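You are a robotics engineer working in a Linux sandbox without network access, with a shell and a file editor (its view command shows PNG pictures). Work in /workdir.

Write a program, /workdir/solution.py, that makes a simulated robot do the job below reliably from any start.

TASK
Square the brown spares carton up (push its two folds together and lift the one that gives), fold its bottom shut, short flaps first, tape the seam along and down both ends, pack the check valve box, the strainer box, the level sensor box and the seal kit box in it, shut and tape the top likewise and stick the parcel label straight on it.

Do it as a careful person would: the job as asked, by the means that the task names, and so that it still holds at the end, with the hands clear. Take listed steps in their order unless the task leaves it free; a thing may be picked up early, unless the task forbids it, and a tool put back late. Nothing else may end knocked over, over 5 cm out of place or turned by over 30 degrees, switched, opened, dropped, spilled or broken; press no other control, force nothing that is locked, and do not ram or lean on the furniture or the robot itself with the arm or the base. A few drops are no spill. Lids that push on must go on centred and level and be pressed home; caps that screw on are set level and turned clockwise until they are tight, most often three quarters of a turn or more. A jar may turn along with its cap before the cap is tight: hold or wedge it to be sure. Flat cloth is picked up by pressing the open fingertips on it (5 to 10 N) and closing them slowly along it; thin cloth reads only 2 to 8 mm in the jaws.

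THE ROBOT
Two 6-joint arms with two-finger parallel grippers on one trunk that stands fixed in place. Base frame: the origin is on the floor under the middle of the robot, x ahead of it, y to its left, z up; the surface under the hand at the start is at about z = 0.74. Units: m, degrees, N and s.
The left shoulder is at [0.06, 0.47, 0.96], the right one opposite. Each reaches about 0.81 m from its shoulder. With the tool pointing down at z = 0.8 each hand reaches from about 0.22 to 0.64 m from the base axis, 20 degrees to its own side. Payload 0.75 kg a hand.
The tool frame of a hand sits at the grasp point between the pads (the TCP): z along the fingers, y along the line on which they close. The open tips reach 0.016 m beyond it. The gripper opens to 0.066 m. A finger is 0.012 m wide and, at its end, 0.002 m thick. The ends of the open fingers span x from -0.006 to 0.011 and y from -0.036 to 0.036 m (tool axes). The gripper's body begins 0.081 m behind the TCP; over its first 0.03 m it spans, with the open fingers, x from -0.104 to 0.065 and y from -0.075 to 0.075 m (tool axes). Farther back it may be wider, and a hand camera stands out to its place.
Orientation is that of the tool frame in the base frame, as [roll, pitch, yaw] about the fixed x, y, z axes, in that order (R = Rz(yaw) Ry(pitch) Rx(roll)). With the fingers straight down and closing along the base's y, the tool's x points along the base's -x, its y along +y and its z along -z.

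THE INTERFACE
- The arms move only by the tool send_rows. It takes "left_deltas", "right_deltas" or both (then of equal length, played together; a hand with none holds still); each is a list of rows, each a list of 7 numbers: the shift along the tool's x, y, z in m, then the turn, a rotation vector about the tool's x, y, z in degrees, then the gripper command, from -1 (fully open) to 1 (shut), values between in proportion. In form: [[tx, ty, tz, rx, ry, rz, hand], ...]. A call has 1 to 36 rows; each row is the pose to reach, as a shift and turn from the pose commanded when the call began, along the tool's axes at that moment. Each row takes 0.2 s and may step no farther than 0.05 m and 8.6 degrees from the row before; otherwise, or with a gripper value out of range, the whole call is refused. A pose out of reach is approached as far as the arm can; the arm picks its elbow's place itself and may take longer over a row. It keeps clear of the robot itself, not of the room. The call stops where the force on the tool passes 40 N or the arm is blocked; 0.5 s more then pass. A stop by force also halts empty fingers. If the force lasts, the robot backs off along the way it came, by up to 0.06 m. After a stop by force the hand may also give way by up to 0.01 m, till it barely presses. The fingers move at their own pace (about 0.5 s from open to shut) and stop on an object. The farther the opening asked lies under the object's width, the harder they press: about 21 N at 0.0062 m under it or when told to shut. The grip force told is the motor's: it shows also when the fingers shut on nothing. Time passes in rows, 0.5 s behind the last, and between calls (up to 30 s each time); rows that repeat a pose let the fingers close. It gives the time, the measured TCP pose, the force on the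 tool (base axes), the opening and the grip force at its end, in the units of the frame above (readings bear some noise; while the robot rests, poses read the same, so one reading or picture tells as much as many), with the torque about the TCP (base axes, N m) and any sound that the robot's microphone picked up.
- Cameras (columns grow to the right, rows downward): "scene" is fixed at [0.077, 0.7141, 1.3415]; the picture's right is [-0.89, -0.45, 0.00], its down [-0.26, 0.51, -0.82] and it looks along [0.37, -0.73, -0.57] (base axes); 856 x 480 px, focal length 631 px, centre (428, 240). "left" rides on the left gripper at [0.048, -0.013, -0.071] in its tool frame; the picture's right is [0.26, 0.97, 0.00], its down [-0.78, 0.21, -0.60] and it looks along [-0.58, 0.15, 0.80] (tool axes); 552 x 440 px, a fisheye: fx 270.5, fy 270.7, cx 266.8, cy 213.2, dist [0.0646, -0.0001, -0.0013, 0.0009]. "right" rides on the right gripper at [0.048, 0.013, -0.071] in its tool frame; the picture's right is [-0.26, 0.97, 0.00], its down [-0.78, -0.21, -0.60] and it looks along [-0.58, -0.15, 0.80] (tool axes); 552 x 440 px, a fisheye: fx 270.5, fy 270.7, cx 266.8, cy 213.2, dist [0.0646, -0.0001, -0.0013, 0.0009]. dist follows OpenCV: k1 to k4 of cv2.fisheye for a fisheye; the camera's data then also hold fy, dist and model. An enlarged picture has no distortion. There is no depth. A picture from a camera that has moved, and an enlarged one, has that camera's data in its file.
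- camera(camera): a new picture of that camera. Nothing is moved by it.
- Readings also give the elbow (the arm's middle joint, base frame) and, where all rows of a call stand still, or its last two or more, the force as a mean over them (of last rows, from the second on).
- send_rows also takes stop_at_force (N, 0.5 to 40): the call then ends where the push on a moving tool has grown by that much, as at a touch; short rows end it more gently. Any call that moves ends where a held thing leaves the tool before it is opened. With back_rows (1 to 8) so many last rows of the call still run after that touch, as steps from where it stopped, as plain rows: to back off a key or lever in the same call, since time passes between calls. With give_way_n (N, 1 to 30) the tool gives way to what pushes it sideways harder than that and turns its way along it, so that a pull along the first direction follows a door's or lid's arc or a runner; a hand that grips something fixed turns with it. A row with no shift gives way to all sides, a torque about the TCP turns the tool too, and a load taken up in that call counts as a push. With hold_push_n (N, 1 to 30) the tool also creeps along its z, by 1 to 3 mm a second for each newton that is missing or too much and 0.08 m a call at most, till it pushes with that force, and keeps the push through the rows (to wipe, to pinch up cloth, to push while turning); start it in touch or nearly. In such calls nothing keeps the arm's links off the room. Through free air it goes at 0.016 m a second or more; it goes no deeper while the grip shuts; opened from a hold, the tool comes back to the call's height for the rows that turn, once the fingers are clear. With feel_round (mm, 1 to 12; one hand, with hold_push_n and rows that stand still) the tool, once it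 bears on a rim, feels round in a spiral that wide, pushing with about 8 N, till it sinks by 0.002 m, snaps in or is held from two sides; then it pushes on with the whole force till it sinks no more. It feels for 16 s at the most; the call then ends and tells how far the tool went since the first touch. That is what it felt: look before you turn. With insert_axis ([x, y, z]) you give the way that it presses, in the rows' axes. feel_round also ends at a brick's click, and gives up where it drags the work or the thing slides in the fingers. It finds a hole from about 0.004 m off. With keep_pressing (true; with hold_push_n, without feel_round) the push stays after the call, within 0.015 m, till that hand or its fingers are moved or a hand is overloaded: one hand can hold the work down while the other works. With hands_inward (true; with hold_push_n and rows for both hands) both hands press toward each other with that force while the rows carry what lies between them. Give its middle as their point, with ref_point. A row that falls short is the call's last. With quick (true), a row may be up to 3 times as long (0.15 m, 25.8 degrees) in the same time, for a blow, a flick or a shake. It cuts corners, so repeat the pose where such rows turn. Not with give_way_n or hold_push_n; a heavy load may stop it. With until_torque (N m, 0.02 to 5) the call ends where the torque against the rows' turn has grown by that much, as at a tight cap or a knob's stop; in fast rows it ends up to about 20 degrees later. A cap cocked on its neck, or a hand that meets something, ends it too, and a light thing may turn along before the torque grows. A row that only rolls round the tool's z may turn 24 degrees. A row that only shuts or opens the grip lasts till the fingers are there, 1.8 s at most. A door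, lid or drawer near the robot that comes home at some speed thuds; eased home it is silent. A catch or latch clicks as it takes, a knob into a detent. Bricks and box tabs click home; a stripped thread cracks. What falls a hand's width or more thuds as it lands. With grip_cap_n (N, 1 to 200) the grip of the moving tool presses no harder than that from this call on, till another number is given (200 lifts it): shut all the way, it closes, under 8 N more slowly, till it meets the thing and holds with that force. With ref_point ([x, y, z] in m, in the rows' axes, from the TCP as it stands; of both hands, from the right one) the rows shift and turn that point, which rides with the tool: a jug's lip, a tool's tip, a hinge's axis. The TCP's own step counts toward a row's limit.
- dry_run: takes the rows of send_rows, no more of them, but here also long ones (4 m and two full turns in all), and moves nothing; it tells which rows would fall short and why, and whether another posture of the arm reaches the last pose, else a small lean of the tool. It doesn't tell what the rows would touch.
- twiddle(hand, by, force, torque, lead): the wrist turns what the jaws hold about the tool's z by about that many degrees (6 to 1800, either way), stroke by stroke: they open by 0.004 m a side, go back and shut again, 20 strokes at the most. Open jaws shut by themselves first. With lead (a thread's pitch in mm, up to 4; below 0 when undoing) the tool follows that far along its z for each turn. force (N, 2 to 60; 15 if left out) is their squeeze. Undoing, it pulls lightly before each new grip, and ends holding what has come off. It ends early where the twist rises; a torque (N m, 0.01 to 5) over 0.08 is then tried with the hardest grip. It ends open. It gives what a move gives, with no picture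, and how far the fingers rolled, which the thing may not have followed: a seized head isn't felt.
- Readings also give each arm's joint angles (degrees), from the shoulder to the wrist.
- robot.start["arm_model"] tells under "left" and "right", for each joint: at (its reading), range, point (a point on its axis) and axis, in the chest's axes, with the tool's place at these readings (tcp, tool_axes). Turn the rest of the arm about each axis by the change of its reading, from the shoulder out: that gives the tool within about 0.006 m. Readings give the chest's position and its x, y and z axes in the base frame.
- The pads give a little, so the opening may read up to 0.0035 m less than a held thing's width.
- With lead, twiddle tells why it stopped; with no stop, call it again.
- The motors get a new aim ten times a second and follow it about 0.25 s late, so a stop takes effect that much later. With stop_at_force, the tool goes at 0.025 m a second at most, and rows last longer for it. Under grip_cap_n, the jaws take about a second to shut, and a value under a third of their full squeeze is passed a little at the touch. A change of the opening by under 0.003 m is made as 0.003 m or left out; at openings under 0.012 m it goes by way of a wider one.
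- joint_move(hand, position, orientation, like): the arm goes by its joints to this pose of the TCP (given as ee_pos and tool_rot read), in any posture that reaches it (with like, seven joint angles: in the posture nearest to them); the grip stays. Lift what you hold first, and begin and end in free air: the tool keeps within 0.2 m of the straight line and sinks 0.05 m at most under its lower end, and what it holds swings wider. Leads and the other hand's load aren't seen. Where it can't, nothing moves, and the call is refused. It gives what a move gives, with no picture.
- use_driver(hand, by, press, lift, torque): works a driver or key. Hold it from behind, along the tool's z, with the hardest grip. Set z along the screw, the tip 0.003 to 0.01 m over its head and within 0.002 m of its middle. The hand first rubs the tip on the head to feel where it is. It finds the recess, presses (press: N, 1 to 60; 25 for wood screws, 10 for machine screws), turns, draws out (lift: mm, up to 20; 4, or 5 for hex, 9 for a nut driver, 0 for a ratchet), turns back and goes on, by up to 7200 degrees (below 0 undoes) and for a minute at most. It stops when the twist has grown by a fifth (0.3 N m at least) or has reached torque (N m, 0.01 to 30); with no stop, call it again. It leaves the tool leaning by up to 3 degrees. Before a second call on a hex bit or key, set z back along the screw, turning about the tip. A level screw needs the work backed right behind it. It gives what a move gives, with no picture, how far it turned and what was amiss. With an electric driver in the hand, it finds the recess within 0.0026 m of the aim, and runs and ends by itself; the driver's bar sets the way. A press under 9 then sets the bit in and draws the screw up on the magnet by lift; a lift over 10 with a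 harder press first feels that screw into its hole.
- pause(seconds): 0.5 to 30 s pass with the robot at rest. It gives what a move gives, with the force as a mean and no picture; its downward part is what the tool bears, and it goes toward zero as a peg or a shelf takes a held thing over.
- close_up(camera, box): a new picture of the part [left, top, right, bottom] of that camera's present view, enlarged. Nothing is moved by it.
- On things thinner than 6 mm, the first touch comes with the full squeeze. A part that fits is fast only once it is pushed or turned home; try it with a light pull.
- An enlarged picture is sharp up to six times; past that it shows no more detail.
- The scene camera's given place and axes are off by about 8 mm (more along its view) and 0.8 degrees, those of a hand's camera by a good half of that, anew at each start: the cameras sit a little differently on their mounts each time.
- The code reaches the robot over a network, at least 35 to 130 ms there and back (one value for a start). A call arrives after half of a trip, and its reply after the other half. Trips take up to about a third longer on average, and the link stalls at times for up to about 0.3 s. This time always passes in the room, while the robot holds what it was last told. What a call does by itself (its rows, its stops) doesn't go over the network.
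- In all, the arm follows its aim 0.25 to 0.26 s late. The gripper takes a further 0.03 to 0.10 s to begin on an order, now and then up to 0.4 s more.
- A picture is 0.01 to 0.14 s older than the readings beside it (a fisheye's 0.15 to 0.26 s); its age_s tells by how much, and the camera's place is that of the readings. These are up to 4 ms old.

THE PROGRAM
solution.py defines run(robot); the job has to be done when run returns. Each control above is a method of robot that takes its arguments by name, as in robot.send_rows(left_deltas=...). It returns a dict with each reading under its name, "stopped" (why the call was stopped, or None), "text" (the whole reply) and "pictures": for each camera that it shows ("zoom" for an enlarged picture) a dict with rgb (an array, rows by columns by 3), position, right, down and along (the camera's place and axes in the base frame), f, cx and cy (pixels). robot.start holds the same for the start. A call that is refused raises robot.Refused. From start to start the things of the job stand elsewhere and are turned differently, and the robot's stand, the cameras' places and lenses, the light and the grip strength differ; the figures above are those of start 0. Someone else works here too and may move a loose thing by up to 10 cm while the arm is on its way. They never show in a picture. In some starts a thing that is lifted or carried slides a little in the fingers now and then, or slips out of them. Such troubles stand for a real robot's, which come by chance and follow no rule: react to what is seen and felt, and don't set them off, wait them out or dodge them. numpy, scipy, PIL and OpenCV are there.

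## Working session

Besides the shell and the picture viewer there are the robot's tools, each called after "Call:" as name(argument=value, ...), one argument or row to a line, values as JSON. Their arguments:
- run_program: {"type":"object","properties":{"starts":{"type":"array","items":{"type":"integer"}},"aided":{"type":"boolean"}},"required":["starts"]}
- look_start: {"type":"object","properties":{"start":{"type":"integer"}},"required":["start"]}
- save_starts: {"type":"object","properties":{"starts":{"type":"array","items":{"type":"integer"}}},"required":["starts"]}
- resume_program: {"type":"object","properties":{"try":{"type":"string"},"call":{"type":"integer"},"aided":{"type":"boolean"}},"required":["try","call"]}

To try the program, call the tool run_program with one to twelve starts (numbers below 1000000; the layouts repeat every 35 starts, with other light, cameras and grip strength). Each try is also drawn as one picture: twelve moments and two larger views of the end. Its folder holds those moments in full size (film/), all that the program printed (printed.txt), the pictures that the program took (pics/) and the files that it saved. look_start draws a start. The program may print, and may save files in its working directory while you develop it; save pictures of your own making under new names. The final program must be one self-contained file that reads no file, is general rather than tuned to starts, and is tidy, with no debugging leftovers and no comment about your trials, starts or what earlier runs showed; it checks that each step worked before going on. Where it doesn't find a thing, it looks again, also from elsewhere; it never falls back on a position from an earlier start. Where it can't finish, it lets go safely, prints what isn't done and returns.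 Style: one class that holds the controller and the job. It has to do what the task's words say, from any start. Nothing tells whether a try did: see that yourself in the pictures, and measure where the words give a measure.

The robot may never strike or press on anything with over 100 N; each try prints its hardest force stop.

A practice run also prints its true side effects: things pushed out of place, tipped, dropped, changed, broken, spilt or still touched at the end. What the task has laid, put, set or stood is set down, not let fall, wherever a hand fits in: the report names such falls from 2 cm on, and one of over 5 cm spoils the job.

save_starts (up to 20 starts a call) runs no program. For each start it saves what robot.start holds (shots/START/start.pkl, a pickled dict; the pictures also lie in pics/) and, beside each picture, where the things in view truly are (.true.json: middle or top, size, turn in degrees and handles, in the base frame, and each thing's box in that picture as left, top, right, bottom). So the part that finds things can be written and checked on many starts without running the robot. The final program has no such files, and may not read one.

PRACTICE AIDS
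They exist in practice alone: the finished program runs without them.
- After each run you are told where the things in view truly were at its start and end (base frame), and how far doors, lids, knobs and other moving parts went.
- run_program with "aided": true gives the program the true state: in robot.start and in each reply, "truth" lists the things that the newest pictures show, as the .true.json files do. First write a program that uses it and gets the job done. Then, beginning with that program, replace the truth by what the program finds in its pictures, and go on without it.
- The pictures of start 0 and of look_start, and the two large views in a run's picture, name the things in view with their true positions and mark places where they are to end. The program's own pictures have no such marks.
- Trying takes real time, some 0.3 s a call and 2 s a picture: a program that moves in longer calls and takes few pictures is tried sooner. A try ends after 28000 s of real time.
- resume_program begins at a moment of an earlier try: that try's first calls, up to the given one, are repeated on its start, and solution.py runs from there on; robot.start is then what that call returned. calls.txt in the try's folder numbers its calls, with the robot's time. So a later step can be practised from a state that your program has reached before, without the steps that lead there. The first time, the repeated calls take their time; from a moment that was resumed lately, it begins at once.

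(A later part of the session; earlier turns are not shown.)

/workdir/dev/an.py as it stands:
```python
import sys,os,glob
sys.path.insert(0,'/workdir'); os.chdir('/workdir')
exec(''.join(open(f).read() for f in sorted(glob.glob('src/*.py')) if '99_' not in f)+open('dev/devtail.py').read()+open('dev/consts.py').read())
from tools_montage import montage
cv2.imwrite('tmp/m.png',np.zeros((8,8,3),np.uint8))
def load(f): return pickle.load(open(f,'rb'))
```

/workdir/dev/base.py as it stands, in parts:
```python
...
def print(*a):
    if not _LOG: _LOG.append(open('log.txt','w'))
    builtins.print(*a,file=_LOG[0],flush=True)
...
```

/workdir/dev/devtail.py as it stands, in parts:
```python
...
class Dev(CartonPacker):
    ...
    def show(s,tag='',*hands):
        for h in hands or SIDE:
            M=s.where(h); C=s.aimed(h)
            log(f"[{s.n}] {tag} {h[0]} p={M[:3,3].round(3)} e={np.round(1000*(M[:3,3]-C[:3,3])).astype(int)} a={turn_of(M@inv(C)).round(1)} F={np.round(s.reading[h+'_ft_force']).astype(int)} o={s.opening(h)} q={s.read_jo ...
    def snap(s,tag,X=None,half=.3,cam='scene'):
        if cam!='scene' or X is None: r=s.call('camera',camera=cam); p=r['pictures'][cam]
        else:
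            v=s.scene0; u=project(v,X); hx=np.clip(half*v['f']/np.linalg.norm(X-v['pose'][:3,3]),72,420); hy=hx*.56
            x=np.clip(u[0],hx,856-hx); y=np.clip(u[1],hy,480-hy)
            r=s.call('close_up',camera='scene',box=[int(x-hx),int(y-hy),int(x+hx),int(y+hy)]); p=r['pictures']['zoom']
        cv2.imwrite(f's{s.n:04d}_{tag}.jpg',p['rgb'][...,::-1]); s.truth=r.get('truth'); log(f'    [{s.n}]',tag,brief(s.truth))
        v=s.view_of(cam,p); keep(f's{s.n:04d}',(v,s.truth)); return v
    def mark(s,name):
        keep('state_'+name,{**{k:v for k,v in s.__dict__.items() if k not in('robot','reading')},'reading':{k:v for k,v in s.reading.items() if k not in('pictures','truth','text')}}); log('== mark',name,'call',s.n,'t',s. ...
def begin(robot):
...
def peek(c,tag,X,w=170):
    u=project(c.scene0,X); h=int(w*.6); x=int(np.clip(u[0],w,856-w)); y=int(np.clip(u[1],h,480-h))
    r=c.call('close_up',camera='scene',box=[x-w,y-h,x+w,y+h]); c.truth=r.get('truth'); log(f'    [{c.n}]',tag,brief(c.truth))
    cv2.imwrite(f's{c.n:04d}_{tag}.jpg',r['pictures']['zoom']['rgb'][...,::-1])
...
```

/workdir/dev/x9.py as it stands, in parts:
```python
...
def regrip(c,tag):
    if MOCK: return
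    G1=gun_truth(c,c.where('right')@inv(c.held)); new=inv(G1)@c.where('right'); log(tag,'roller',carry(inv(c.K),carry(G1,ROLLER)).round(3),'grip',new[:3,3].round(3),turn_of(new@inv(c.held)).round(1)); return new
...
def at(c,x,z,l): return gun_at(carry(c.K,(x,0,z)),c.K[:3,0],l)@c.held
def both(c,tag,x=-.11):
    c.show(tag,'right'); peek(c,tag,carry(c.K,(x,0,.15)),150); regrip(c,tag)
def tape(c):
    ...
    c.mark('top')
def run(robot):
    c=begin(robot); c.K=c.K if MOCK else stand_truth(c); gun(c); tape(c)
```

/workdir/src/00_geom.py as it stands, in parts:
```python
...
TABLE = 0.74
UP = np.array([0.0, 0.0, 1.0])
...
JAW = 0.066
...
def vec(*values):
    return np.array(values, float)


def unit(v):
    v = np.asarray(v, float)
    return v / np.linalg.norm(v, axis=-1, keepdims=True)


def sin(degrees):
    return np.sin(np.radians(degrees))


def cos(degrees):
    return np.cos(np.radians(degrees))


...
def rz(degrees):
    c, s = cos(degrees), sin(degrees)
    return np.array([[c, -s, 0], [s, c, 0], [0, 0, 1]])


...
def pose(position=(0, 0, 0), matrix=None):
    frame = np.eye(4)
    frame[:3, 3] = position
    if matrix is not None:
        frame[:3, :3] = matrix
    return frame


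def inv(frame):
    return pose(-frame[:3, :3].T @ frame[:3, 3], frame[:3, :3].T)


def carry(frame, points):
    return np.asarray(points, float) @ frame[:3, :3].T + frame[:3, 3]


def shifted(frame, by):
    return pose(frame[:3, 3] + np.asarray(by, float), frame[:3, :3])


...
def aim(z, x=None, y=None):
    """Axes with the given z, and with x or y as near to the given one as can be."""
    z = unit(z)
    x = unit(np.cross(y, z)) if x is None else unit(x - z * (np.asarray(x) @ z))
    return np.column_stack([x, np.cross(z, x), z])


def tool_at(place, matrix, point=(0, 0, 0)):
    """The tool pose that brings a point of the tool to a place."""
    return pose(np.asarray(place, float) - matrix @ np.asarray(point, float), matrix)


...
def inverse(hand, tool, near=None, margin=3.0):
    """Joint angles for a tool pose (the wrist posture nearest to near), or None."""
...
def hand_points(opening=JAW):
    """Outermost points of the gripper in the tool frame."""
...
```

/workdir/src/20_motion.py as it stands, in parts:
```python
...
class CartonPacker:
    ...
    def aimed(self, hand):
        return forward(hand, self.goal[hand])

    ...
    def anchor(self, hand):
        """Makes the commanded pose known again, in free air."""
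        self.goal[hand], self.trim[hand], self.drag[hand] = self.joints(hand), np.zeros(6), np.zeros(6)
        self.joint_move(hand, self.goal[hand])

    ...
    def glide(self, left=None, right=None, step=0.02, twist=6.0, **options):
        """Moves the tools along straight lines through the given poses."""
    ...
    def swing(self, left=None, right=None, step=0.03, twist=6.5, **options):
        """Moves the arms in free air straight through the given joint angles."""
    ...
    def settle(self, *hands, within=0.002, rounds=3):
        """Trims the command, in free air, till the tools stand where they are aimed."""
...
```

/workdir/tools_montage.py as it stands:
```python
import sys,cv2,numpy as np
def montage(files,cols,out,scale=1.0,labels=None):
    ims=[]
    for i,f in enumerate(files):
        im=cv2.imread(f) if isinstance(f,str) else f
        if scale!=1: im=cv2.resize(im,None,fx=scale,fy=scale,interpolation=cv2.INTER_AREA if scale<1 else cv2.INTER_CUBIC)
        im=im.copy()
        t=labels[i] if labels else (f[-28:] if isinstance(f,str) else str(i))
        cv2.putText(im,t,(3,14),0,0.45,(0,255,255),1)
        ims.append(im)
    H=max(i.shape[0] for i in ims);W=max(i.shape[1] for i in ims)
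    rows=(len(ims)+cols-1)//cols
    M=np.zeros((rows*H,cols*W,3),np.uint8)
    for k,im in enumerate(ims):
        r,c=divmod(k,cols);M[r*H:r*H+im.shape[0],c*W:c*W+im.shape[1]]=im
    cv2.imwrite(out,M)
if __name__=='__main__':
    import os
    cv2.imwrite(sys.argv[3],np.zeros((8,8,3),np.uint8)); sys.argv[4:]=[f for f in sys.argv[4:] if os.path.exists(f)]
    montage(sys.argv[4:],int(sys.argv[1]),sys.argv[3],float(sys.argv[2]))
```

```bash
cd /workdir; grep -v "^    \[" runs/029_start14/log.txt | cut -c1-130; ./mt 029_start14 4 0.37
```

```text
[86] shut r p=[ 0.446 -0.617  0.763] e=[0 0 0] a=[ 0.1 -0.  -0.1] F=[-9  4  6] o=0.0222 q=[ -34   29  128  106   30 -146]
hang roller [-0.166 -0.007  0.148] grip [-0.05  -0.015 -0.009] [ 0.7 -2.9 -2.2]
== mark gun call 90 t 204.8 wall 27
[92] pre r p=[ 0.351 -0.28   1.06 ] e=[-1  1  0] a=[-0.2  0.1  0.1] F=[ -5 -10 -10] o=0.0221 q=[ 56 -15 118 -49  69 -90]
pre roller [-0.135 -0.     0.128] grip [-0.051 -0.016 -0.008] [-1.5 -0.1  0.3]
pre roller [-0.135 -0.     0.128] grip [-0.051 -0.016 -0.008] [-1.5 -0.1  0.3]
[94] press r p=[ 0.354 -0.266  1.061] e=[-1  1  0] a=[-0.5  0.3  0.6] F=[ -9 -12  -8] o=0.0222 q=[ 57 -13 115 -48  69 -92]
press roller [-0.125  0.001  0.128] grip [-0.05  -0.016 -0.008] [-2.5  0.  -0.6]
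== mark press call 95 t 210.3 wall 33
[96] up r p=[ 0.356 -0.264  1.086] e=[1 3 1] a=[-0.9  0.4  1. ] F=[  2  -1 -14] o=0.0222 q=[ 57 -13 111 -47  72 -97]
up roller [-0.125  0.     0.153] grip [-0.051 -0.016 -0.008] [-2.3 -0.  -0.8]
[98] up r p=[ 0.354 -0.264  1.114] e=[-1  2  4] a=[ 0.5 -0.2  0.2] F=[  2   1 -12] o=0.0222 q=[ 57 -14 107 -46  76 -99]
up roller [-0.12   0.004  0.183] grip [-0.05  -0.016 -0.009] [ 1.5  0.1 -0.3]
[100] above r p=[ 0.355 -0.266  1.134] e=[-1  0  3] a=[ 0.4 -0.3  0.1] F=[  2   2 -12] o=0.0222 q=[  57  -14  103  -45   78 -102]
above roller [-0.122  0.003  0.202] grip [-0.051 -0.017 -0.009] [ 1.3  0.1 -0.2]
== mark above call 101 t 216.7 wall 41
[102] corner r p=[ 0.345 -0.297  1.1  ] e=[0 4 3] a=[ 0.2 -0.   0.2] F=[ 5 11  2] o=0.0222 q=[ 51 -27 122 -44  58 -90]
corner roller [-0.097  0.004  0.187] grip [-0.051 -0.015 -0.009] [ 0.8  0.2 -0.9]
SOUND 104 rip
[104] down r p=[ 0.346 -0.295  1.097] e=[-1  1 -1] a=[ 0.5  0.  -0.4] F=[-3 -7  0] o=0.0221 q=[ 51 -27 122 -45  58 -88]
down roller [-0.092  0.004  0.186] grip [-0.051 -0.015 -0.009] [ 1.3  0.4 -0.1]
SOUND 106 rip
[106] top r p=[ 0.355 -0.261  1.097] e=[-1  2  0] a=[ 0.1  0.4 -0.3] F=[ -3 -10  -4] o=0.0221 q=[ 54 -20 117 -46  60 -85]
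top roller [-0.056  0.002  0.186] grip [-0.051 -0.015 -0.009] [-1.8 -0.   0.4]
SOUND 108 rip
[108] top r p=[ 0.365 -0.222  1.096] e=[-3  3 -1] a=[ 0.3  0.4 -0.2] F=[ -3 -11  -5] o=0.0221 q=[ 57 -13 110 -47  61 -82]
top roller [-0.016  0.003  0.186] grip [-0.05  -0.015 -0.008] [-1.8 -0.2  0.2]
== mark top call 109 t 226.3 wall 57
```

View /workdir/tmp/m.png

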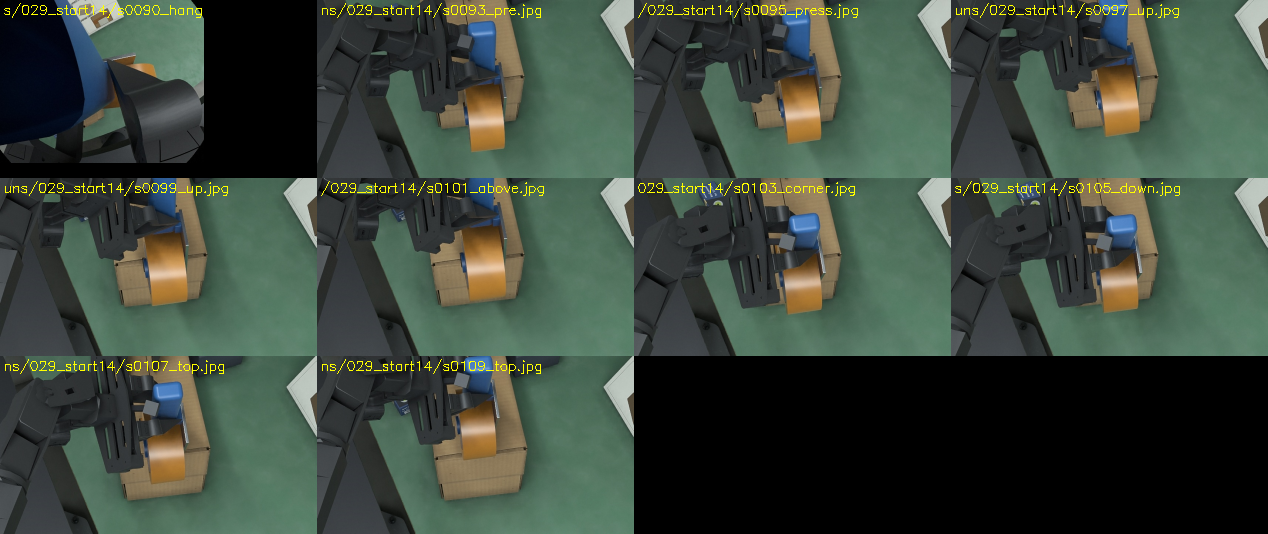

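```bash
cd /workdir; ./mt 029_start14 2 0.9 107 109; ls runs/029_start14 runs/029_start14/film | head -70 | tr '\n' ' '
```

```text
runs/029_start14: calls.txt film film.png log.txt pics printed.txt s0090.pkl s0090_hang.jpg s0093_pre.jpg s0095_press.jpg s0097_up.jpg s0099_up.jpg s0101_above.jpg s0103_corner.jpg s0105_down.jpg s0107_top.jpg s0109_top.jpg solution.py state_above.pkl state_gun.pkl state_press.pkl state_top.pkl  runs/029_start14/film: 00_177s.png 01_177s.png 02_188s.png 03_188s.png 04_198s.png 05_198s.png 06_208s.png 07_208s.png 08_220s.png 09_220s.png 10_226s.png 11_226s.png 
```

View /workdir/tmp/m.png

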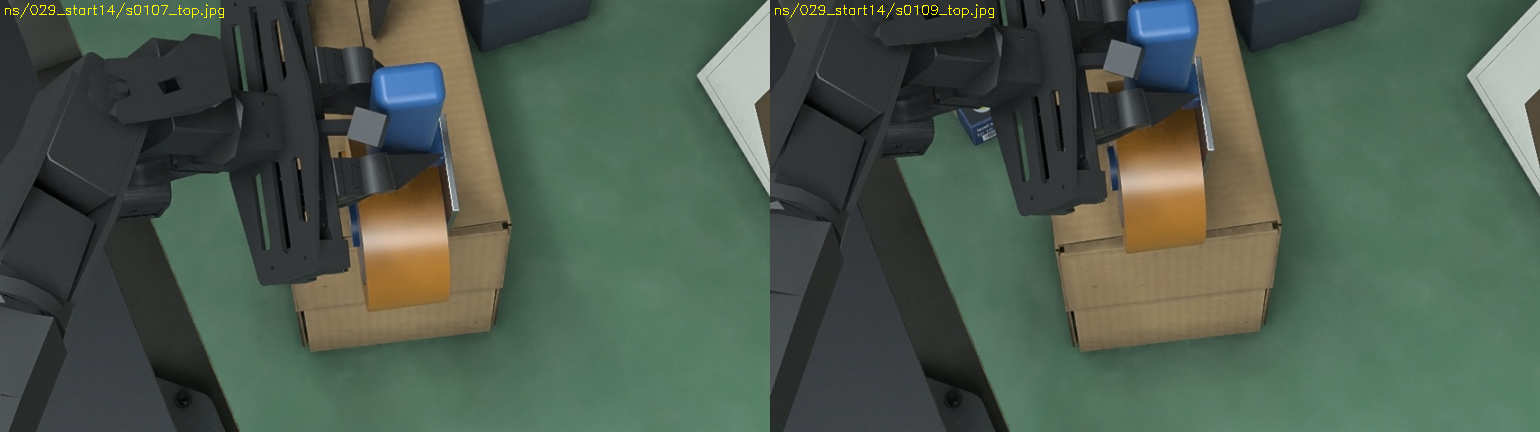

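View /workdir/runs/029_start14/film.png

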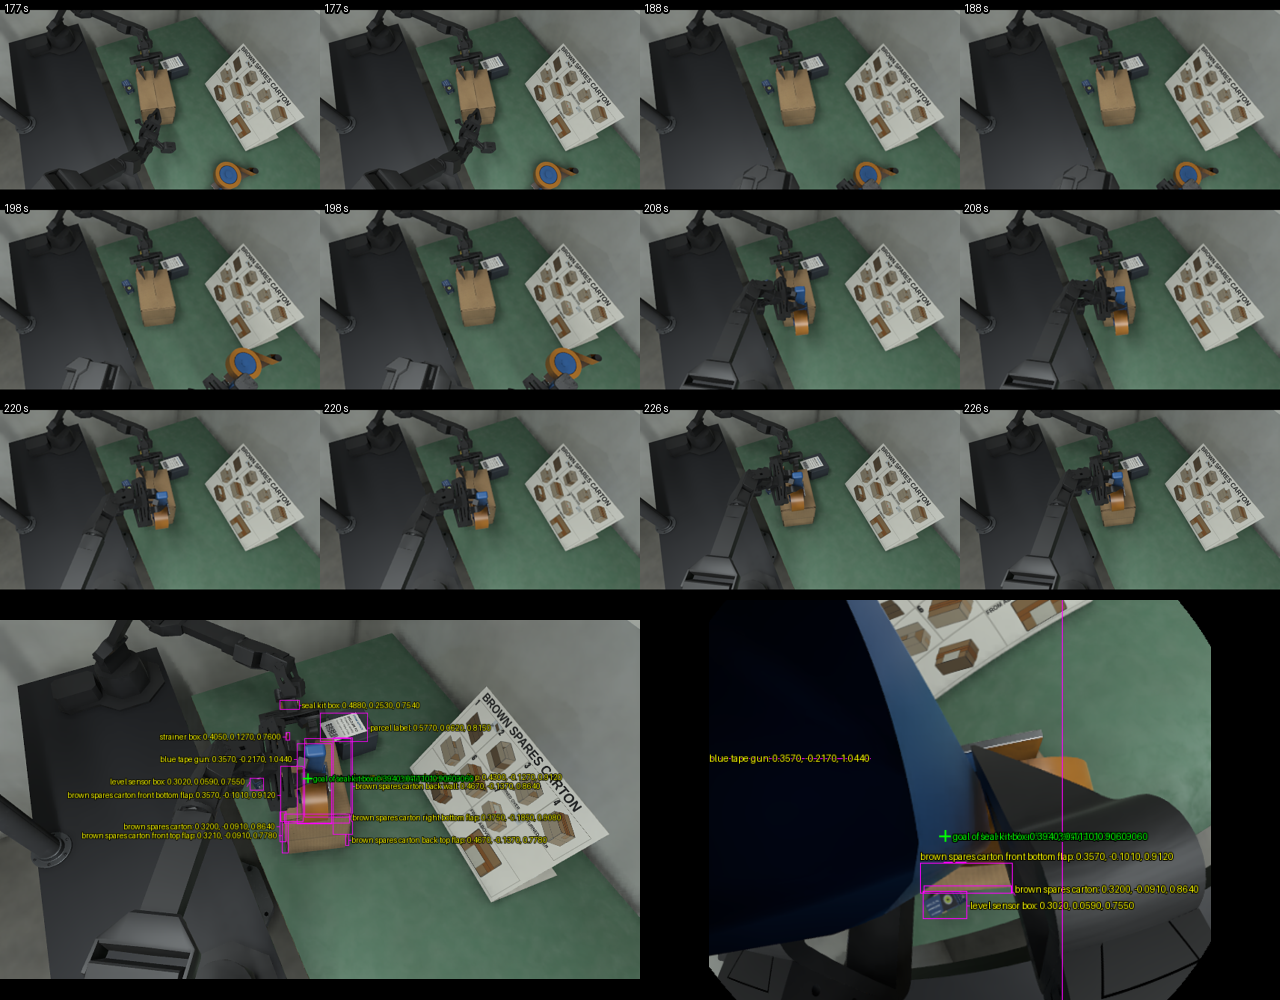

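```bash
cd /workdir; python3 - <<'E'
s=open('dev/x9.py').read()
a=s.index('def run(robot)')
s=s[:a]+'''def corner(c):
    K=c.K; X,Y=K[:3,0],K[:3,1]; d=unit(X*cos(50)+Y*sin(50))
    T=lambda z: tool_at(carry(K,(.08,.055,H+z)),aim(-d*sin(50)-UP*cos(50),UP),(-.006,0,.016))
    c.glide(left=shifted(c.aimed('left'),UP*.02),pushes={'left':np.zeros(3)},step=.007,rest=1); peek(c,'let',carry(K,(0,0,.15)),150)
    c.glide(left=[T(.025),T(.005)],gaps={'left':0},rest=1); c.glide(left=T(0),step=.002,pushes={'left':-UP*12},rest=2); c.show('corner','left')
def eye(c,tag):
    both(c,tag,0.05); c.snap(tag,cam='left')
def finish(c):
    K=c.K; X=K[:3,0]; r=.012; corner(c); eye(c,'corner')
    c.glide(right=at(c,.05,H+r,-18),step=.006,rest=1); eye(c,'mid')
    c.glide(right=at(c,.10,H+r,-18),step=.006,rest=1); eye(c,'end'); c.mark('end')
    c.glide(right=at(c,.11,H+r,-18),step=.004,pushes={'right':X*3})
    for b in (0,20,35,50,65):
        c.glide(right=at(c,.11+.075*cos(b)+r*sin(b),H-.075*sin(b)+r*cos(b),-18),step=.005,pushes={'right':3*(X*cos(b)-UP*sin(b))},rest=1); eye(c,f'b{b}')
    c.mark('b65')
    c.glide(right=at(c,.21,H-.05,-18),step=.005,pushes={'right':X*0},rest=1); eye(c,'away')
    c.glide(right=[at(c,.22,H+.06,-18),at(c,.1,H+.14,-18)],step=.01,rest=1); eye(c,'away')
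def run(robot):
    c=begin(robot); finish(c)
'''
s=s.replace("peek(c,tag,carry(c.K,(x,0,.15)),150)","peek(c,tag,carry(c.K,(x,0,.15)),150)")
open('dev/x9.py','w').write(s)
E
./mk dev/x9.py 029_start14 top; timeout 100 python3 dev/mock.py 14; grep "q=" tmp/mock/log.txt | cut -c1-150
```

```text
resume call 109
14 FAILED                               ~~~~~~^^^
  File "solution.py", line 550, in corner
    c.glide(left=[T(.025),T(.005)],gaps={'left':0},rest=1); c.glide(left=T(0),step=.002,pushes={'left':-UP*12},rest=2); c.show('corner','left')
    ~~~~~~~^^^^^^^^^^^^^^^^^^^^^^^^^^^^^^^^^^^^^^^^^^^^^^^
  File "solution.py", line 356, in glide
    raise Trouble(f"the {hand} hand cannot reach {way[leg + 1][:3, 3].round(3)}")
<run_path>.Trouble: the left hand cannot reach [ 0.356 -0.015  0.953]
```

```bash
cd /workdir; python3 - <<'E'
exec(open('dev/an.py').read())
K=pose((.394,-.111,TABLE),rz(74)); X,Y=K[:3,0],K[:3,1]; H=.1735
for az in (30,50):
  for t in (30,50):
    for rho in (-90,-45,-20,0,45,90):
        d=X*cos(az)+Y*sin(az); T=tool_at(carry(K,(.08,.055,H)),aim(-d*sin(t)-UP*cos(t),UP)@rz(rho),(0,0,.016))
        q=inverse('left',T,vec(49,44,52,27,68,124),0); P=carry(inv(K)@T,hand_points(0))
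        print(az,t,rho,None if q is None else q.round(),'minY %.3f'%P[:,1].min(),'cam',carry(inv(K)@T,(.048,-.013,-.071)).round(2))
E
```

```text
30 30 -90 [  54.   27.   82.   16.   44. -121.] minY 0.009 cam [0.15 0.04 0.24]
30 30 -45 [  54.   27.   82.   16.   44. -166.] minY 0.009 cam [0.12 0.03 0.26]
30 30 -20 [ 54.  27.  82.  16.  44. 169.] minY 0.011 cam [0.1  0.03 0.27]
30 30 0 [ 54.  27.  82.  16.  44. 149.] minY 0.003 cam [0.09 0.04 0.27]
30 30 45 [ 54.  27.  82.  16.  44. 104.] minY 0.002 cam [0.07 0.08 0.27]
30 30 90 [54. 27. 82. 16. 44. 59.] minY -0.028 cam [0.08 0.11 0.26]
30 50 -90 [  51.   22.  101.   63.   21. -168.] minY 0.024 cam [0.17 0.05 0.22]
30 50 -45 [ 51.  22. 101.  63.  21. 147.] minY 0.024 cam [0.15 0.04 0.25]
30 50 -20 [ 51.  22. 101.  63.  21. 122.] minY 0.023 cam [0.13 0.05 0.26]
30 50 0 [ 51.  22. 101.  63.  21. 102.] minY 0.018 cam [0.12 0.06 0.27]
30 50 45 [ 51.  22. 101.  63.  21.  57.] minY 0.018 cam [0.1  0.1  0.26]
30 50 90 [ 51.  22. 101.  63.  21.  12.] minY -0.012 cam [0.11 0.13 0.24]
50 30 -90 [ 59.  26.  84.  -2.  40. -86.] minY 0.025 cam [0.15 0.07 0.24]
50 30 -45 [  59.   26.   84.   -2.   40. -131.] minY 0.028 cam [0.13 0.04 0.26]
50 30 -20 [  59.   26.   84.   -2.   40. -156.] minY 0.024 cam [0.11 0.04 0.27]
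50 30 0 None minY 0.026 cam [0.09 0.05 0.27]
50 30 45 [ 59.  26.  84.  -2.  40. 139.] minY 0.021 cam [0.06 0.08 0.27]
50 30 90 [59. 26. 84. -2. 40. 94.] minY 0.006 cam [0.06 0.11 0.26]
50 50 -90 [ 59.  20. 103. -21.   7. -67.] minY 0.049 cam [0.16 0.08 0.22]
50 50 -45 [  59.   20.  103.  -21.    7. -112.] minY 0.048 cam [0.15 0.07 0.25]
50 50 -20 [  59.   20.  103.  -21.    7. -137.] minY 0.049 cam [0.13 0.07 0.26]
50 50 0 [  59.   20.  103.  -21.    7. -157.] minY 0.050 cam [0.11 0.07 0.27]
50 50 45 [ 59.  20. 103. -21.   7. 158.] minY 0.047 cam [0.09 0.1  0.26]
50 50 90 [ 59.  20. 103. -21.   7. 113.] minY 0.031 cam [0.08 0.13 0.24]
```

```bash
cd /workdir; sed -i 's/d=unit(X\*cos(50)+Y\*sin(50))/d=unit(X*cos(55)+Y*sin(55))/; s/(.08,.055,H+z)),aim(-d\*sin(50)-UP\*cos(50),UP),(-.006,0,.016))/(.08,.063,H+z)),aim(-d*sin(35)-UP*cos(35),UP)@rz(45),(-.006,0,.016))/' dev/x9.py; ./mk dev/x9.py 029_start14 top; timeout 100 python3 dev/mock.py 14; grep "q=" tmp/mock/log.txt | cut -c1-150
```

```text
resume call 109
14 FAILED                     ~~~~~~^^^
  File "solution.py", line 562, in finish
    c.glide(right=[at(c,.22,H+.06,-18),at(c,.1,H+.14,-18)],step=.01,rest=1); eye(c,'away')
    ~~~~~~~^^^^^^^^^^^^^^^^^^^^^^^^^^^^^^^^^^^^^^^^^^^^^^^^^^^^^^^^^^^^^^^^
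  File "solution.py", line 356, in glide
    raise Trouble(f"the {hand} hand cannot reach {way[leg + 1][:3, 3].round(3)}")
<run_path>.Trouble: the right hand cannot reach [0.434 0.006 1.146]

[113] corner l p=[ 0.341 -0.012  0.912] e=[ -5   6 -17] a=[1.9 1.2 0.1] F=[0 0 1] o=0.0 q=[ 61  25  90 -10  36 155]
[113] corner r p=[ 0.365 -0.222  1.096] e=[-3  3 -1] a=[ 0.3  0.4 -0.2] F=[0 1 1] o=0.066 q=[ 57 -13 110 -47  61 -82]
[116] mid r p=[ 0.385 -0.153  1.1  ] e=[-2  4  2] a=[-0.1 -0.2  0.4] F=[0 1 1] o=0.0 q=[ 61  -1  96 -48  64 -81]
[119] end r p=[ 0.398 -0.105  1.1  ] e=[-3  4  2] a=[-0.1 -0.1  0.5] F=[0 1 1] o=0.0 q=[ 62   8  85 -48  67 -82]
[123] b0 r p=[ 0.42  -0.024  1.117] e=[-4  3 19] a=[ 2.  -1.3  0.5] F=[0 1 1] o=0.0 q=[ 64  25  58 -46  74 -87]
[126] b20 r p=[ 0.42  -0.025  1.093] e=[-4  2 22] a=[ 2.2 -1.5  0.5] F=[0 1 1] o=0.0 q=[ 64  24  64 -48  70 -82]
[129] b35 r p=[ 0.418 -0.034  1.085] e=[-5  0 33] a=[ 3.2 -2.   0.4] F=[0 1 1] o=0.0 q=[ 64  22  69 -49  67 -79]
[132] b50 r p=[ 0.416 -0.045  1.066] e=[-3 -1 30] a=[ 2.8 -1.8  0.3] F=[0 1 1] o=0.0 q=[ 64  20  75 -50  64 -76]
[135] b65 r p=[ 0.414 -0.06   1.05 ] e=[-1 -2 28] a=[ 2.5 -1.7  0.1] F=[0 1 1] o=0.0 q=[ 63  18  82 -52  62 -73]
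[138] away r p=[ 0.43  -0.003  1.055] e=[-1  1 19] a=[ 1.3 -1.2  0. ] F=[0 1 1] o=0.0 q=[ 64  31  60 -48  69 -80]
```

```bash
cd /workdir; sed -i 's/\[at(c,.22,H+.06,-18),at(c,.1,H+.14,-18)\]/[at(c,.19,H+.04,-18),at(c,.14,H+.06,-25),at(c,-.1,H+.12,-25)]/' dev/x9.py; ./mk dev/x9.py 029_start14 top; timeout 100 python3 dev/mock.py 14
```

```text
resume call 109
14 ok t=36
```

Call:
resume_program(
  try="029_start14",
  call=109,
  aided=true,
)

```text
start 14: the program ran to its end; ended at 263 s after 35 calls; force stops 1, the hardest at 40 N; side effects: pk carton front bottom is still touched; pk gun is still touched; picture: runs/030_start14/film.png
truly, at the start (base frame, m): brown spares carton middle [0.417, -0.181, 0.742], turned -88.0 degrees; check valve box middle [0.47, 0.027, 0.757], turned -165.0 degrees; brown spares carton inside top [0.375, -0.183, 0.818], turned -88.0 degrees; strainer box middle [0.405, 0.126, 0.76], turned 55.0 degrees; level sensor box middle [0.302, 0.059, 0.755], turned 96.0 degrees; seal kit box middle [0.488, 0.253, 0.754], turned 151.0 degrees; parcel label middle [0.577, 0.062, 0.815], turned -93.0 degrees; brown spares carton left bottom flap middle [0.333, -0.149, 0.748], turned to 0.0 degrees (shut 90.0, open 0.0); brown spares carton left wall middle [0.415, -0.146, 0.748], turned to 2.0 degrees (shut 90.0, open 0.0); brown spares carton front bottom flap middle [0.33, -0.185, 0.742], turned to 0.0 degrees (shut 90.0, open 0.0); brown spares carton left top flap middle [0.498, -0.143, 0.748], turned to 0.0 degrees (shut 90.0, open 0.0); brown spares carton front top flap middle [0.503, -0.178, 0.742], turned to 0.0 degrees (shut 90.0, open 0.0); brown spares carton back bottom flap middle [0.336,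 -0.334, 0.751], turned to 0.0 degrees (shut 90.0, open 0.0); brown spares carton back wall middle [0.422, -0.331, 0.751], turned to 178.0 degrees (shut 90.0, open 0.0); brown spares carton back top flap middle [0.508, -0.328, 0.751], turned to 0.0 degrees (shut 90.0, open 0.0); label feeder middle [0.603, 0.061, 0.777], turned -93.0 degrees
truly, at the end (base frame, m): brown spares carton middle [0.319, -0.09, 0.864], turned -106.0 degrees; brown spares carton inside top [0.393, -0.111, 0.906], turned -106.0 degrees; strainer box middle [0.405, 0.127, 0.76], turned 55.0 degrees; level sensor box middle [0.302, 0.059, 0.755], turned 96.0 degrees; seal kit box middle [0.488, 0.253, 0.754], turned 151.0 degrees; parcel label middle [0.577, 0.062, 0.815], turned -93.0 degrees; brown spares carton left bottom flap middle [0.411, -0.042, 0.908], turned to 89.9 degrees (shut 90.0, open 0.0); blue tape gun middle [0.318, -0.36, 1.13], turned 76.0 degrees; brown spares carton front bottom flap middle [0.356, -0.101, 0.912], turned to 90.2 degrees (shut 90.0, open 0.0); brown spares carton left wall middle [0.423, -0.006, 0.864], turned to 87.8 degrees (shut 90.0, open 0.0); brown spares carton back bottom flap middle [0.429, -0.127, 0.912], turned to 90.1 degrees (shut 90.0, open 0.0); brown spares carton front top flap middle [0.32, -0.09, 0.778], turned to 1.3 degrees (shut 90.0, open 0.0); brown spares carton right bottom flap middle [0.374, -0.185, 0.908], turned to 89.9 degrees (shut 90.0, open 0.0); brown spares carton back wall middle [0.466, -0.137, 0.864], turned to 92.2 degrees (shut 90.0, open 0.0); brown spares carton right wall middle [0.363, -0.221, 0.864], turned to 87.8 degrees (shut 90.0, open 0.0); label feeder middle [0.603, 0.061, 0.777], turned -93.0 degrees
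truly, parts that move: brown spares carton left bottom flap turns from 90 (shut) to 0 (open) degrees: 0 at the start, 0 to 90 on the way, 89.9 at the end; brown spares carton left wall turns from 90 (shut) to 0 (open) degrees: 2 at the start, 2 to 87.8 on the way, 87.8 at the end; brown spares carton front bottom flap turns from 90 (shut) to 0 (open) degrees: 0 at the start, 0 to 90.3 on the way, 90.2 at the end; brown spares carton left top flap turns from 90 (shut) to 0 (open) degrees: 0 at the start, 0 to 0 on the way, 0 at the end; brown spares carton front top flap turns from 90 (shut) to 0 (open) degrees: 0 at the start, 0 to 1.4 on the way, 1.3 at the end; brown spares carton back bottom flap turns from 90 (shut) to 0 (open) degrees: 0 at the start, 0 to 90.3 on the way, 90.1 at the end; brown spares carton back wall turns from 90 (shut) to 0 (open) degrees: 178 at the start, 92.2 to 178 on the way, 92.2 at the end; brown spares carton back top flap turns from 90 (shut) to 0 (open) degrees: 0 at the start, -0.2 to 0.4 on the way, 0.1 at the end
```

```bash
cd /workdir; ./lg 030_start14 | sed -E 's/C=\[.*tilt 90//; s/gun=.*t[0-9]+ b/b/; s/grip \[.*\] \[/[/; s/ q=.*//; s/ (lw|rw|lbf|rbf|ftf|btf)=-?[0-9]+//g' | uniq | cut -c1-110; ls runs/030_start14/*.jpg | wc -l; cd runs/030_start14; python3 ../../tools_montage.py 4 0.6 /dev/null 2>/dev/null; cd ../..; python3 tools_montage.py 4 0.65 tmp/m.png $(for f in runs/030_start14/s*.pkl; do case $f in *state*) ;; *) ls ${f%.pkl}_*.jpg;; esac; done)
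```

```text
    [111] let  bbf=90 fbf=90
[113] corner l p=[ 0.345 -0.019  0.927] e=[-1  0 -2] a=[ 0.2  0.1 -0.1] F=[  6 -10  17] o=0.0
[113] corner r p=[ 0.365 -0.221  1.097] e=[-3  3 -1] a=[ 0.3  0.4 -0.2] F=[-3 -7 -4] o=0.0221
    [114] corner  bbf=90 fbf=90
corner roller [-0.015  0.004  0.186] [-1.8 -0.2  0.2]
    [115] corner  bbf=90 fbf=90
SOUND 116 rip, rip
[116] mid r p=[ 0.385 -0.155  1.096] e=[-2  2 -1] a=[ 0.2  0.4 -0.1] F=[-4 -9 -3] o=0.0221
    [117] mid  bbf=90 fbf=90
mid roller [0.054 0.003 0.186] [-1.9 -0.1  0.3]
    [118] mid  bbf=90 fbf=90
SOUND 119 rip, rip
[119] end r p=[ 0.398 -0.107  1.095] e=[-3  2 -3] a=[ 0.1  0.3 -0.3] F=[ -6 -14  -6] o=0.0221
    [120] end  bbf=90 fbf=90
end roller [0.103 0.003 0.184] [-1.7  0.   0.3]
    [121] end  bbf=90 fbf=90
== mark end call 121 t 237.5 wall 56
[123] b0 r p=[ 0.42  -0.024  1.101] e=[-4  4  3] a=[ 0.4 -0.3  0.4] F=[-10 -21 -14] o=0.0221
    [124] b0  bbf=90 fbf=90
b0 roller [0.191 0.006 0.194] [-0.4  0.   0.7]
    [125] b0  bbf=90 fbf=90
[126] b20 r p=[ 0.419 -0.024  1.081] e=[-5  4 10] a=[ 1.6 -0.1  0.1] F=[ 6 14 11] o=0.0221
    [127] b20  bbf=90 fbf=90
b20 roller [0.193 0.006 0.177] [-1.9 -0.1  0.7]
    [128] b20  bbf=90 fbf=90
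[129] b35 r p=[ 0.419 -0.032  1.078] e=[-4  2 25] a=[ 4.5 -1.1 -0.7] F=[ 6 16 14] o=0.0221
    [130] b35  bbf=90 fbf=90
b35 roller [0.194 0.006 0.177] [0.8 0.2 0.2]
    [131] b35  bbf=90 fbf=90
STOP 132 stopped in row 5 (left hand): the force on the tool passed its limit at 40 N
[132] b50 r p=[ 0.416 -0.045  1.063] e=[0 0 0] a=[0. 0. 0.] F=[ -6 -18 -10] o=0.0221
    [133] b50  bbf=90 fbf=90
b50 roller [0.178 0.003 0.16 ] [0.6 0.1 0.3]
    [134] b50  bbf=90 fbf=90
[135] b65 r p=[ 0.415 -0.054  1.057] e=[ 0  4 35] a=[ 4.8 -2.5 -0.9] F=[ 6 13  8] o=0.0221
    [136] b65  bbf=90 fbf=90
b65 roller [ 0.175 -0.001  0.158] [-0.5  0.9  0.4]
    [137] b65  bbf=90 fbf=90
== mark b65 call 137 t 251.1 wall 77
[138] away r p=[ 0.418 -0.049  1.058] e=[-13 -46  22] a=[ 3.9 -2.5 -0.5] F=[ -7 -17   0] o=0.0221
    [139] away  bbf=90 fbf=90
away roller [ 0.181 -0.     0.159] [-0.   1.4  1.2]
    [140] away  bbf=90 fbf=90
SOUND 141 snap
[142] away r p=[ 0.325 -0.372  1.183] e=[-15 -51 -10] a=[ 1.3 -1.3 -0.5] F=[6 8 4] o=0.0221
    [143] away  bbf=90 fbf=90
away roller [-0.148  0.005  0.286] [-0.3  2.1 -0.2]
    [144] away  bbf=90 fbf=90
21
```

View /workdir/tmp/m.png

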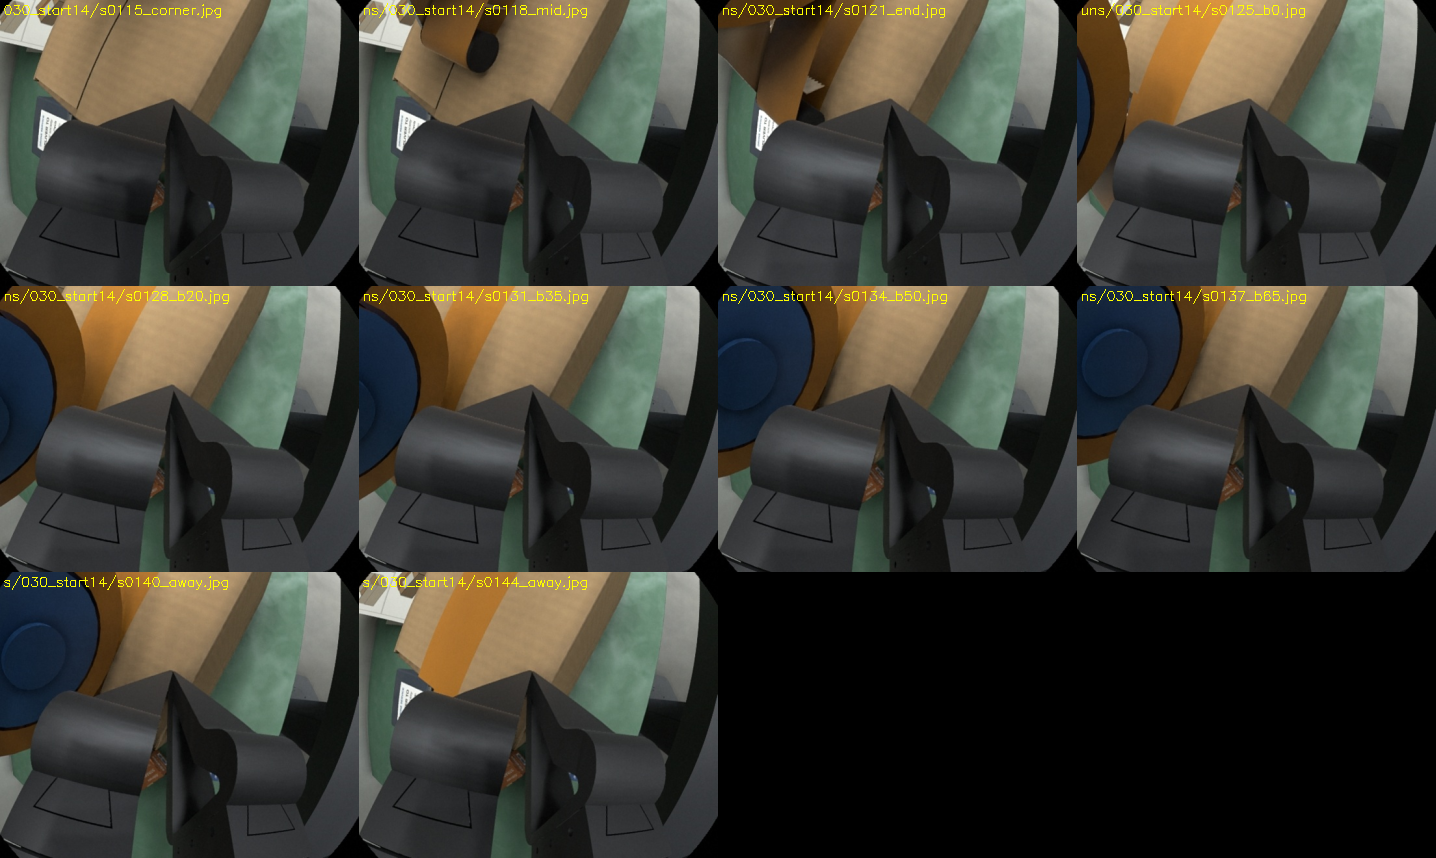

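```bash
cd /workdir; ./mt 030_start14 2 0.85 124 130 139 143
```

```text
(no output)
```

View /workdir/tmp/m.png

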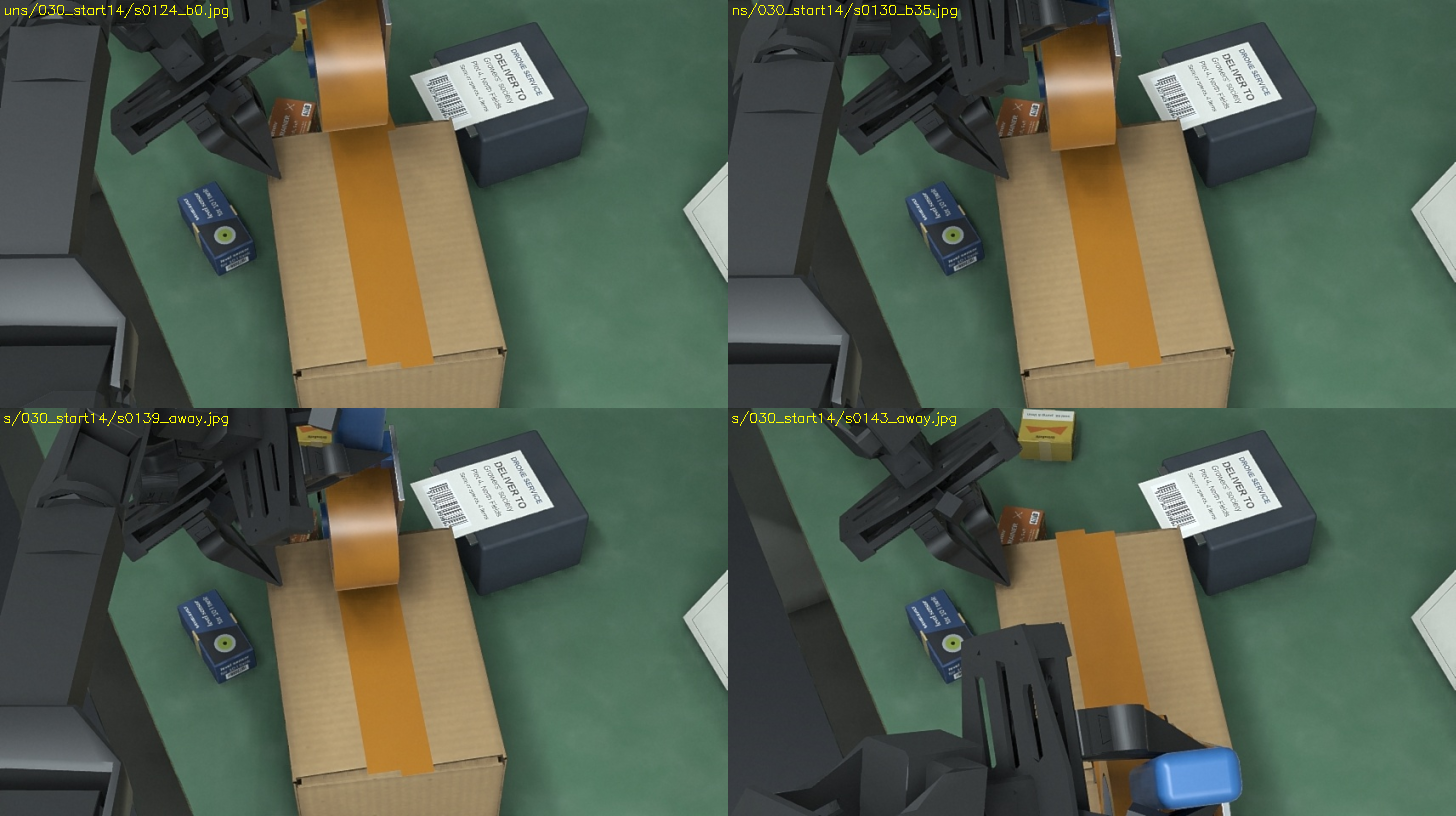

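```bash
cd /workdir
python3 - <<'E'
s=open('dev/x9.py').read()
a=s.index('def run(robot)')
s=s[:a]+'''def wall_view(c,tag):
    K=c.K; X,Y=K[:3,0],K[:3,1]
    c.glide(left=shifted(c.aimed('left'),UP*.04),pushes={'left':np.zeros(3)},step=.01)
    c.swing(left=inverse('left',pose(carry(K,(.2,0.03,.2)),aim(-X*sin(70)-UP*cos(70),UP-X)@rz(20)),c.goal['left']),gaps={'left':JAW},rest=2); c.snap(tag,cam='left')
def centre(c,f=15):
    K=c.K; X=K[:3,0]; T=lambda z: tool_at(carry(K,(.06,0,H+z)),aim(-X*sin(30)-UP*cos(30),UP-X),(-.006,0,.016))
    c.swing(left=inverse('left',T(.04),c.goal['left']),gaps={'left':JAW}); c.glide(left=T(.003),step=.01,rest=1); c.glide(left=[T(.002),T(.001),T(0)],pushes={'left':-UP*f},rest=1)
def walls(c):
    X=c.K[:3,0]; r=.012; c.push['right']=np.zeros(3); c.anchor('right')
    for l,f in ((0,5),(-25,5),(-45,5),(-45,8)):
        c.glide(right=[at(c,-.16,H+.02,l),at(c,-.14,H-.06,l)],step=.015,rest=1); c.settle('right'); peek(c,'pre',carry(c.K,(-.11,0,.15)),150); c.held=regrip(c,'pre') if not MOCK else c.held
        c.glide(right=at(c,-.11-r,H-.06,l),step=.004); c.glide(right=[at(c,-.11-r,H-.06+i*.001,l) for i in (1,2,3)],pushes={'right':X*f},rest=2)
        c.glide(right=at(c,-.11-r,H-.02,l),step=.004,rest=1); both(c,f'up{l}_{f}')
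        c.glide(right=[at(c,-.13,H-.02,l),at(c,-.15,H+.01,l)],step=.006,pushes={'right':X*0}); c.glide(right=at(c,-.1,H+.1,-5),rest=1); both(c,f'off{l}_{f}')
def run(robot):
    c=begin(robot); c.anchor('left') if 0 else 0; wall_view(c,'lw'); centre(c); walls(c)
'''
open('dev/x9.py','w').write(s)
E
python3 - <<'E'
import pickle
d=pickle.load(open('/workdir/runs/030_start14/state_b65.pkl','rb')); print(d['n'],d['adrift'])
E
sed -i 's/    c=begin(robot); c.anchor.*/    c=begin(robot); X=c.K[:3,0]; c.glide(right=[at(c,.16,H+.04,-18),at(c,.14,H+.06,-25)],step=.005,pushes={"right":X*0},rest=1); eye(c,"away"); c.glide(right=at(c,-.1,H+.12,-25),step=.015,rest=1); wall_view(c,"lw"); centre(c); walls(c)/' dev/x9.py
./mk dev/x9.py 030_start14 b65; timeout 100 python3 dev/mock.py 14; grep "q=" tmp/mock/log.txt | cut -c1-150
```

```text
137 {'left': False, 'right': True}
resume call 137
14 FAILED                                                                                                                                                                                                                                    ~~~~~^^^
  File "solution.py", line 573, in walls
    c.glide(right=[at(c,-.16,H+.02,l),at(c,-.14,H-.06,l)],step=.015,rest=1); c.settle('right'); peek(c,'pre',carry(c.K,(-.11,0,.15)),150); c.held=regrip(c,'pre') if not MOCK else c.held
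    ~~~~~~~^^^^^^^^^^^^^^^^^^^^^^^^^^^^^^^^^^^^^^^^^^^^^^^^^^^^^^^^^^^^^^^^
  File "solution.py", line 356, in glide
    raise Trouble(f"the {hand} hand cannot reach {way[leg + 1][:3, 3].round(3)}")
<run_path>.Trouble: the right hand cannot reach [ 0.311 -0.424  1.045]

[138] away r p=[ 0.404 -0.098  1.162] e=[-2 -8 29] a=[ 2.6 -2.  -0.2] F=[0 1 1] o=0.0 q=[ 62   6  78 -47  66 -81]
[154] up0_5 r p=[ 0.353 -0.262  1.101] e=[-3  5 15] a=[ 2.9 -1.4  0.9] F=[0 1 1] o=0.0 q=[ 57 -15 111 -47  72 -95]
[157] off0_5 r p=[ 0.357 -0.262  1.205] e=[0 0 3] a=[ 0.3 -0.2  0.1] F=[0 1 1] o=0.0 q=[  56  -14   89  -42   84 -108]
[163] up-25_5 r p=[ 0.333 -0.336  1.065] e=[-1  6 12] a=[ 2.3 -1.3  0.9] F=[0 1 1] o=0.0 q=[ 43 -38 137 -44  42 -86]
[166] off-25_5 r p=[ 0.357 -0.262  1.206] e=[0 0 4] a=[ 0.2 -0.3  0.1] F=[0 1 1] o=0.0 q=[  56  -14   89  -43   84 -108]
```

```bash
cd /workdir; sed -i 's/((0,5),(-25,5),(-45,5),(-45,8))/((0,5),(-27,5),(-27,8),(0,8))/; s/c=begin(robot); X=c.K\[:3,0\];/c=begin(robot); c.adrift["left"]=True; X=c.K[:3,0];/' dev/x9.py; ./mk dev/x9.py 030_start14 b65; timeout 100 python3 dev/mock.py 14
```

```text
resume call 137
14 ok t=83
```

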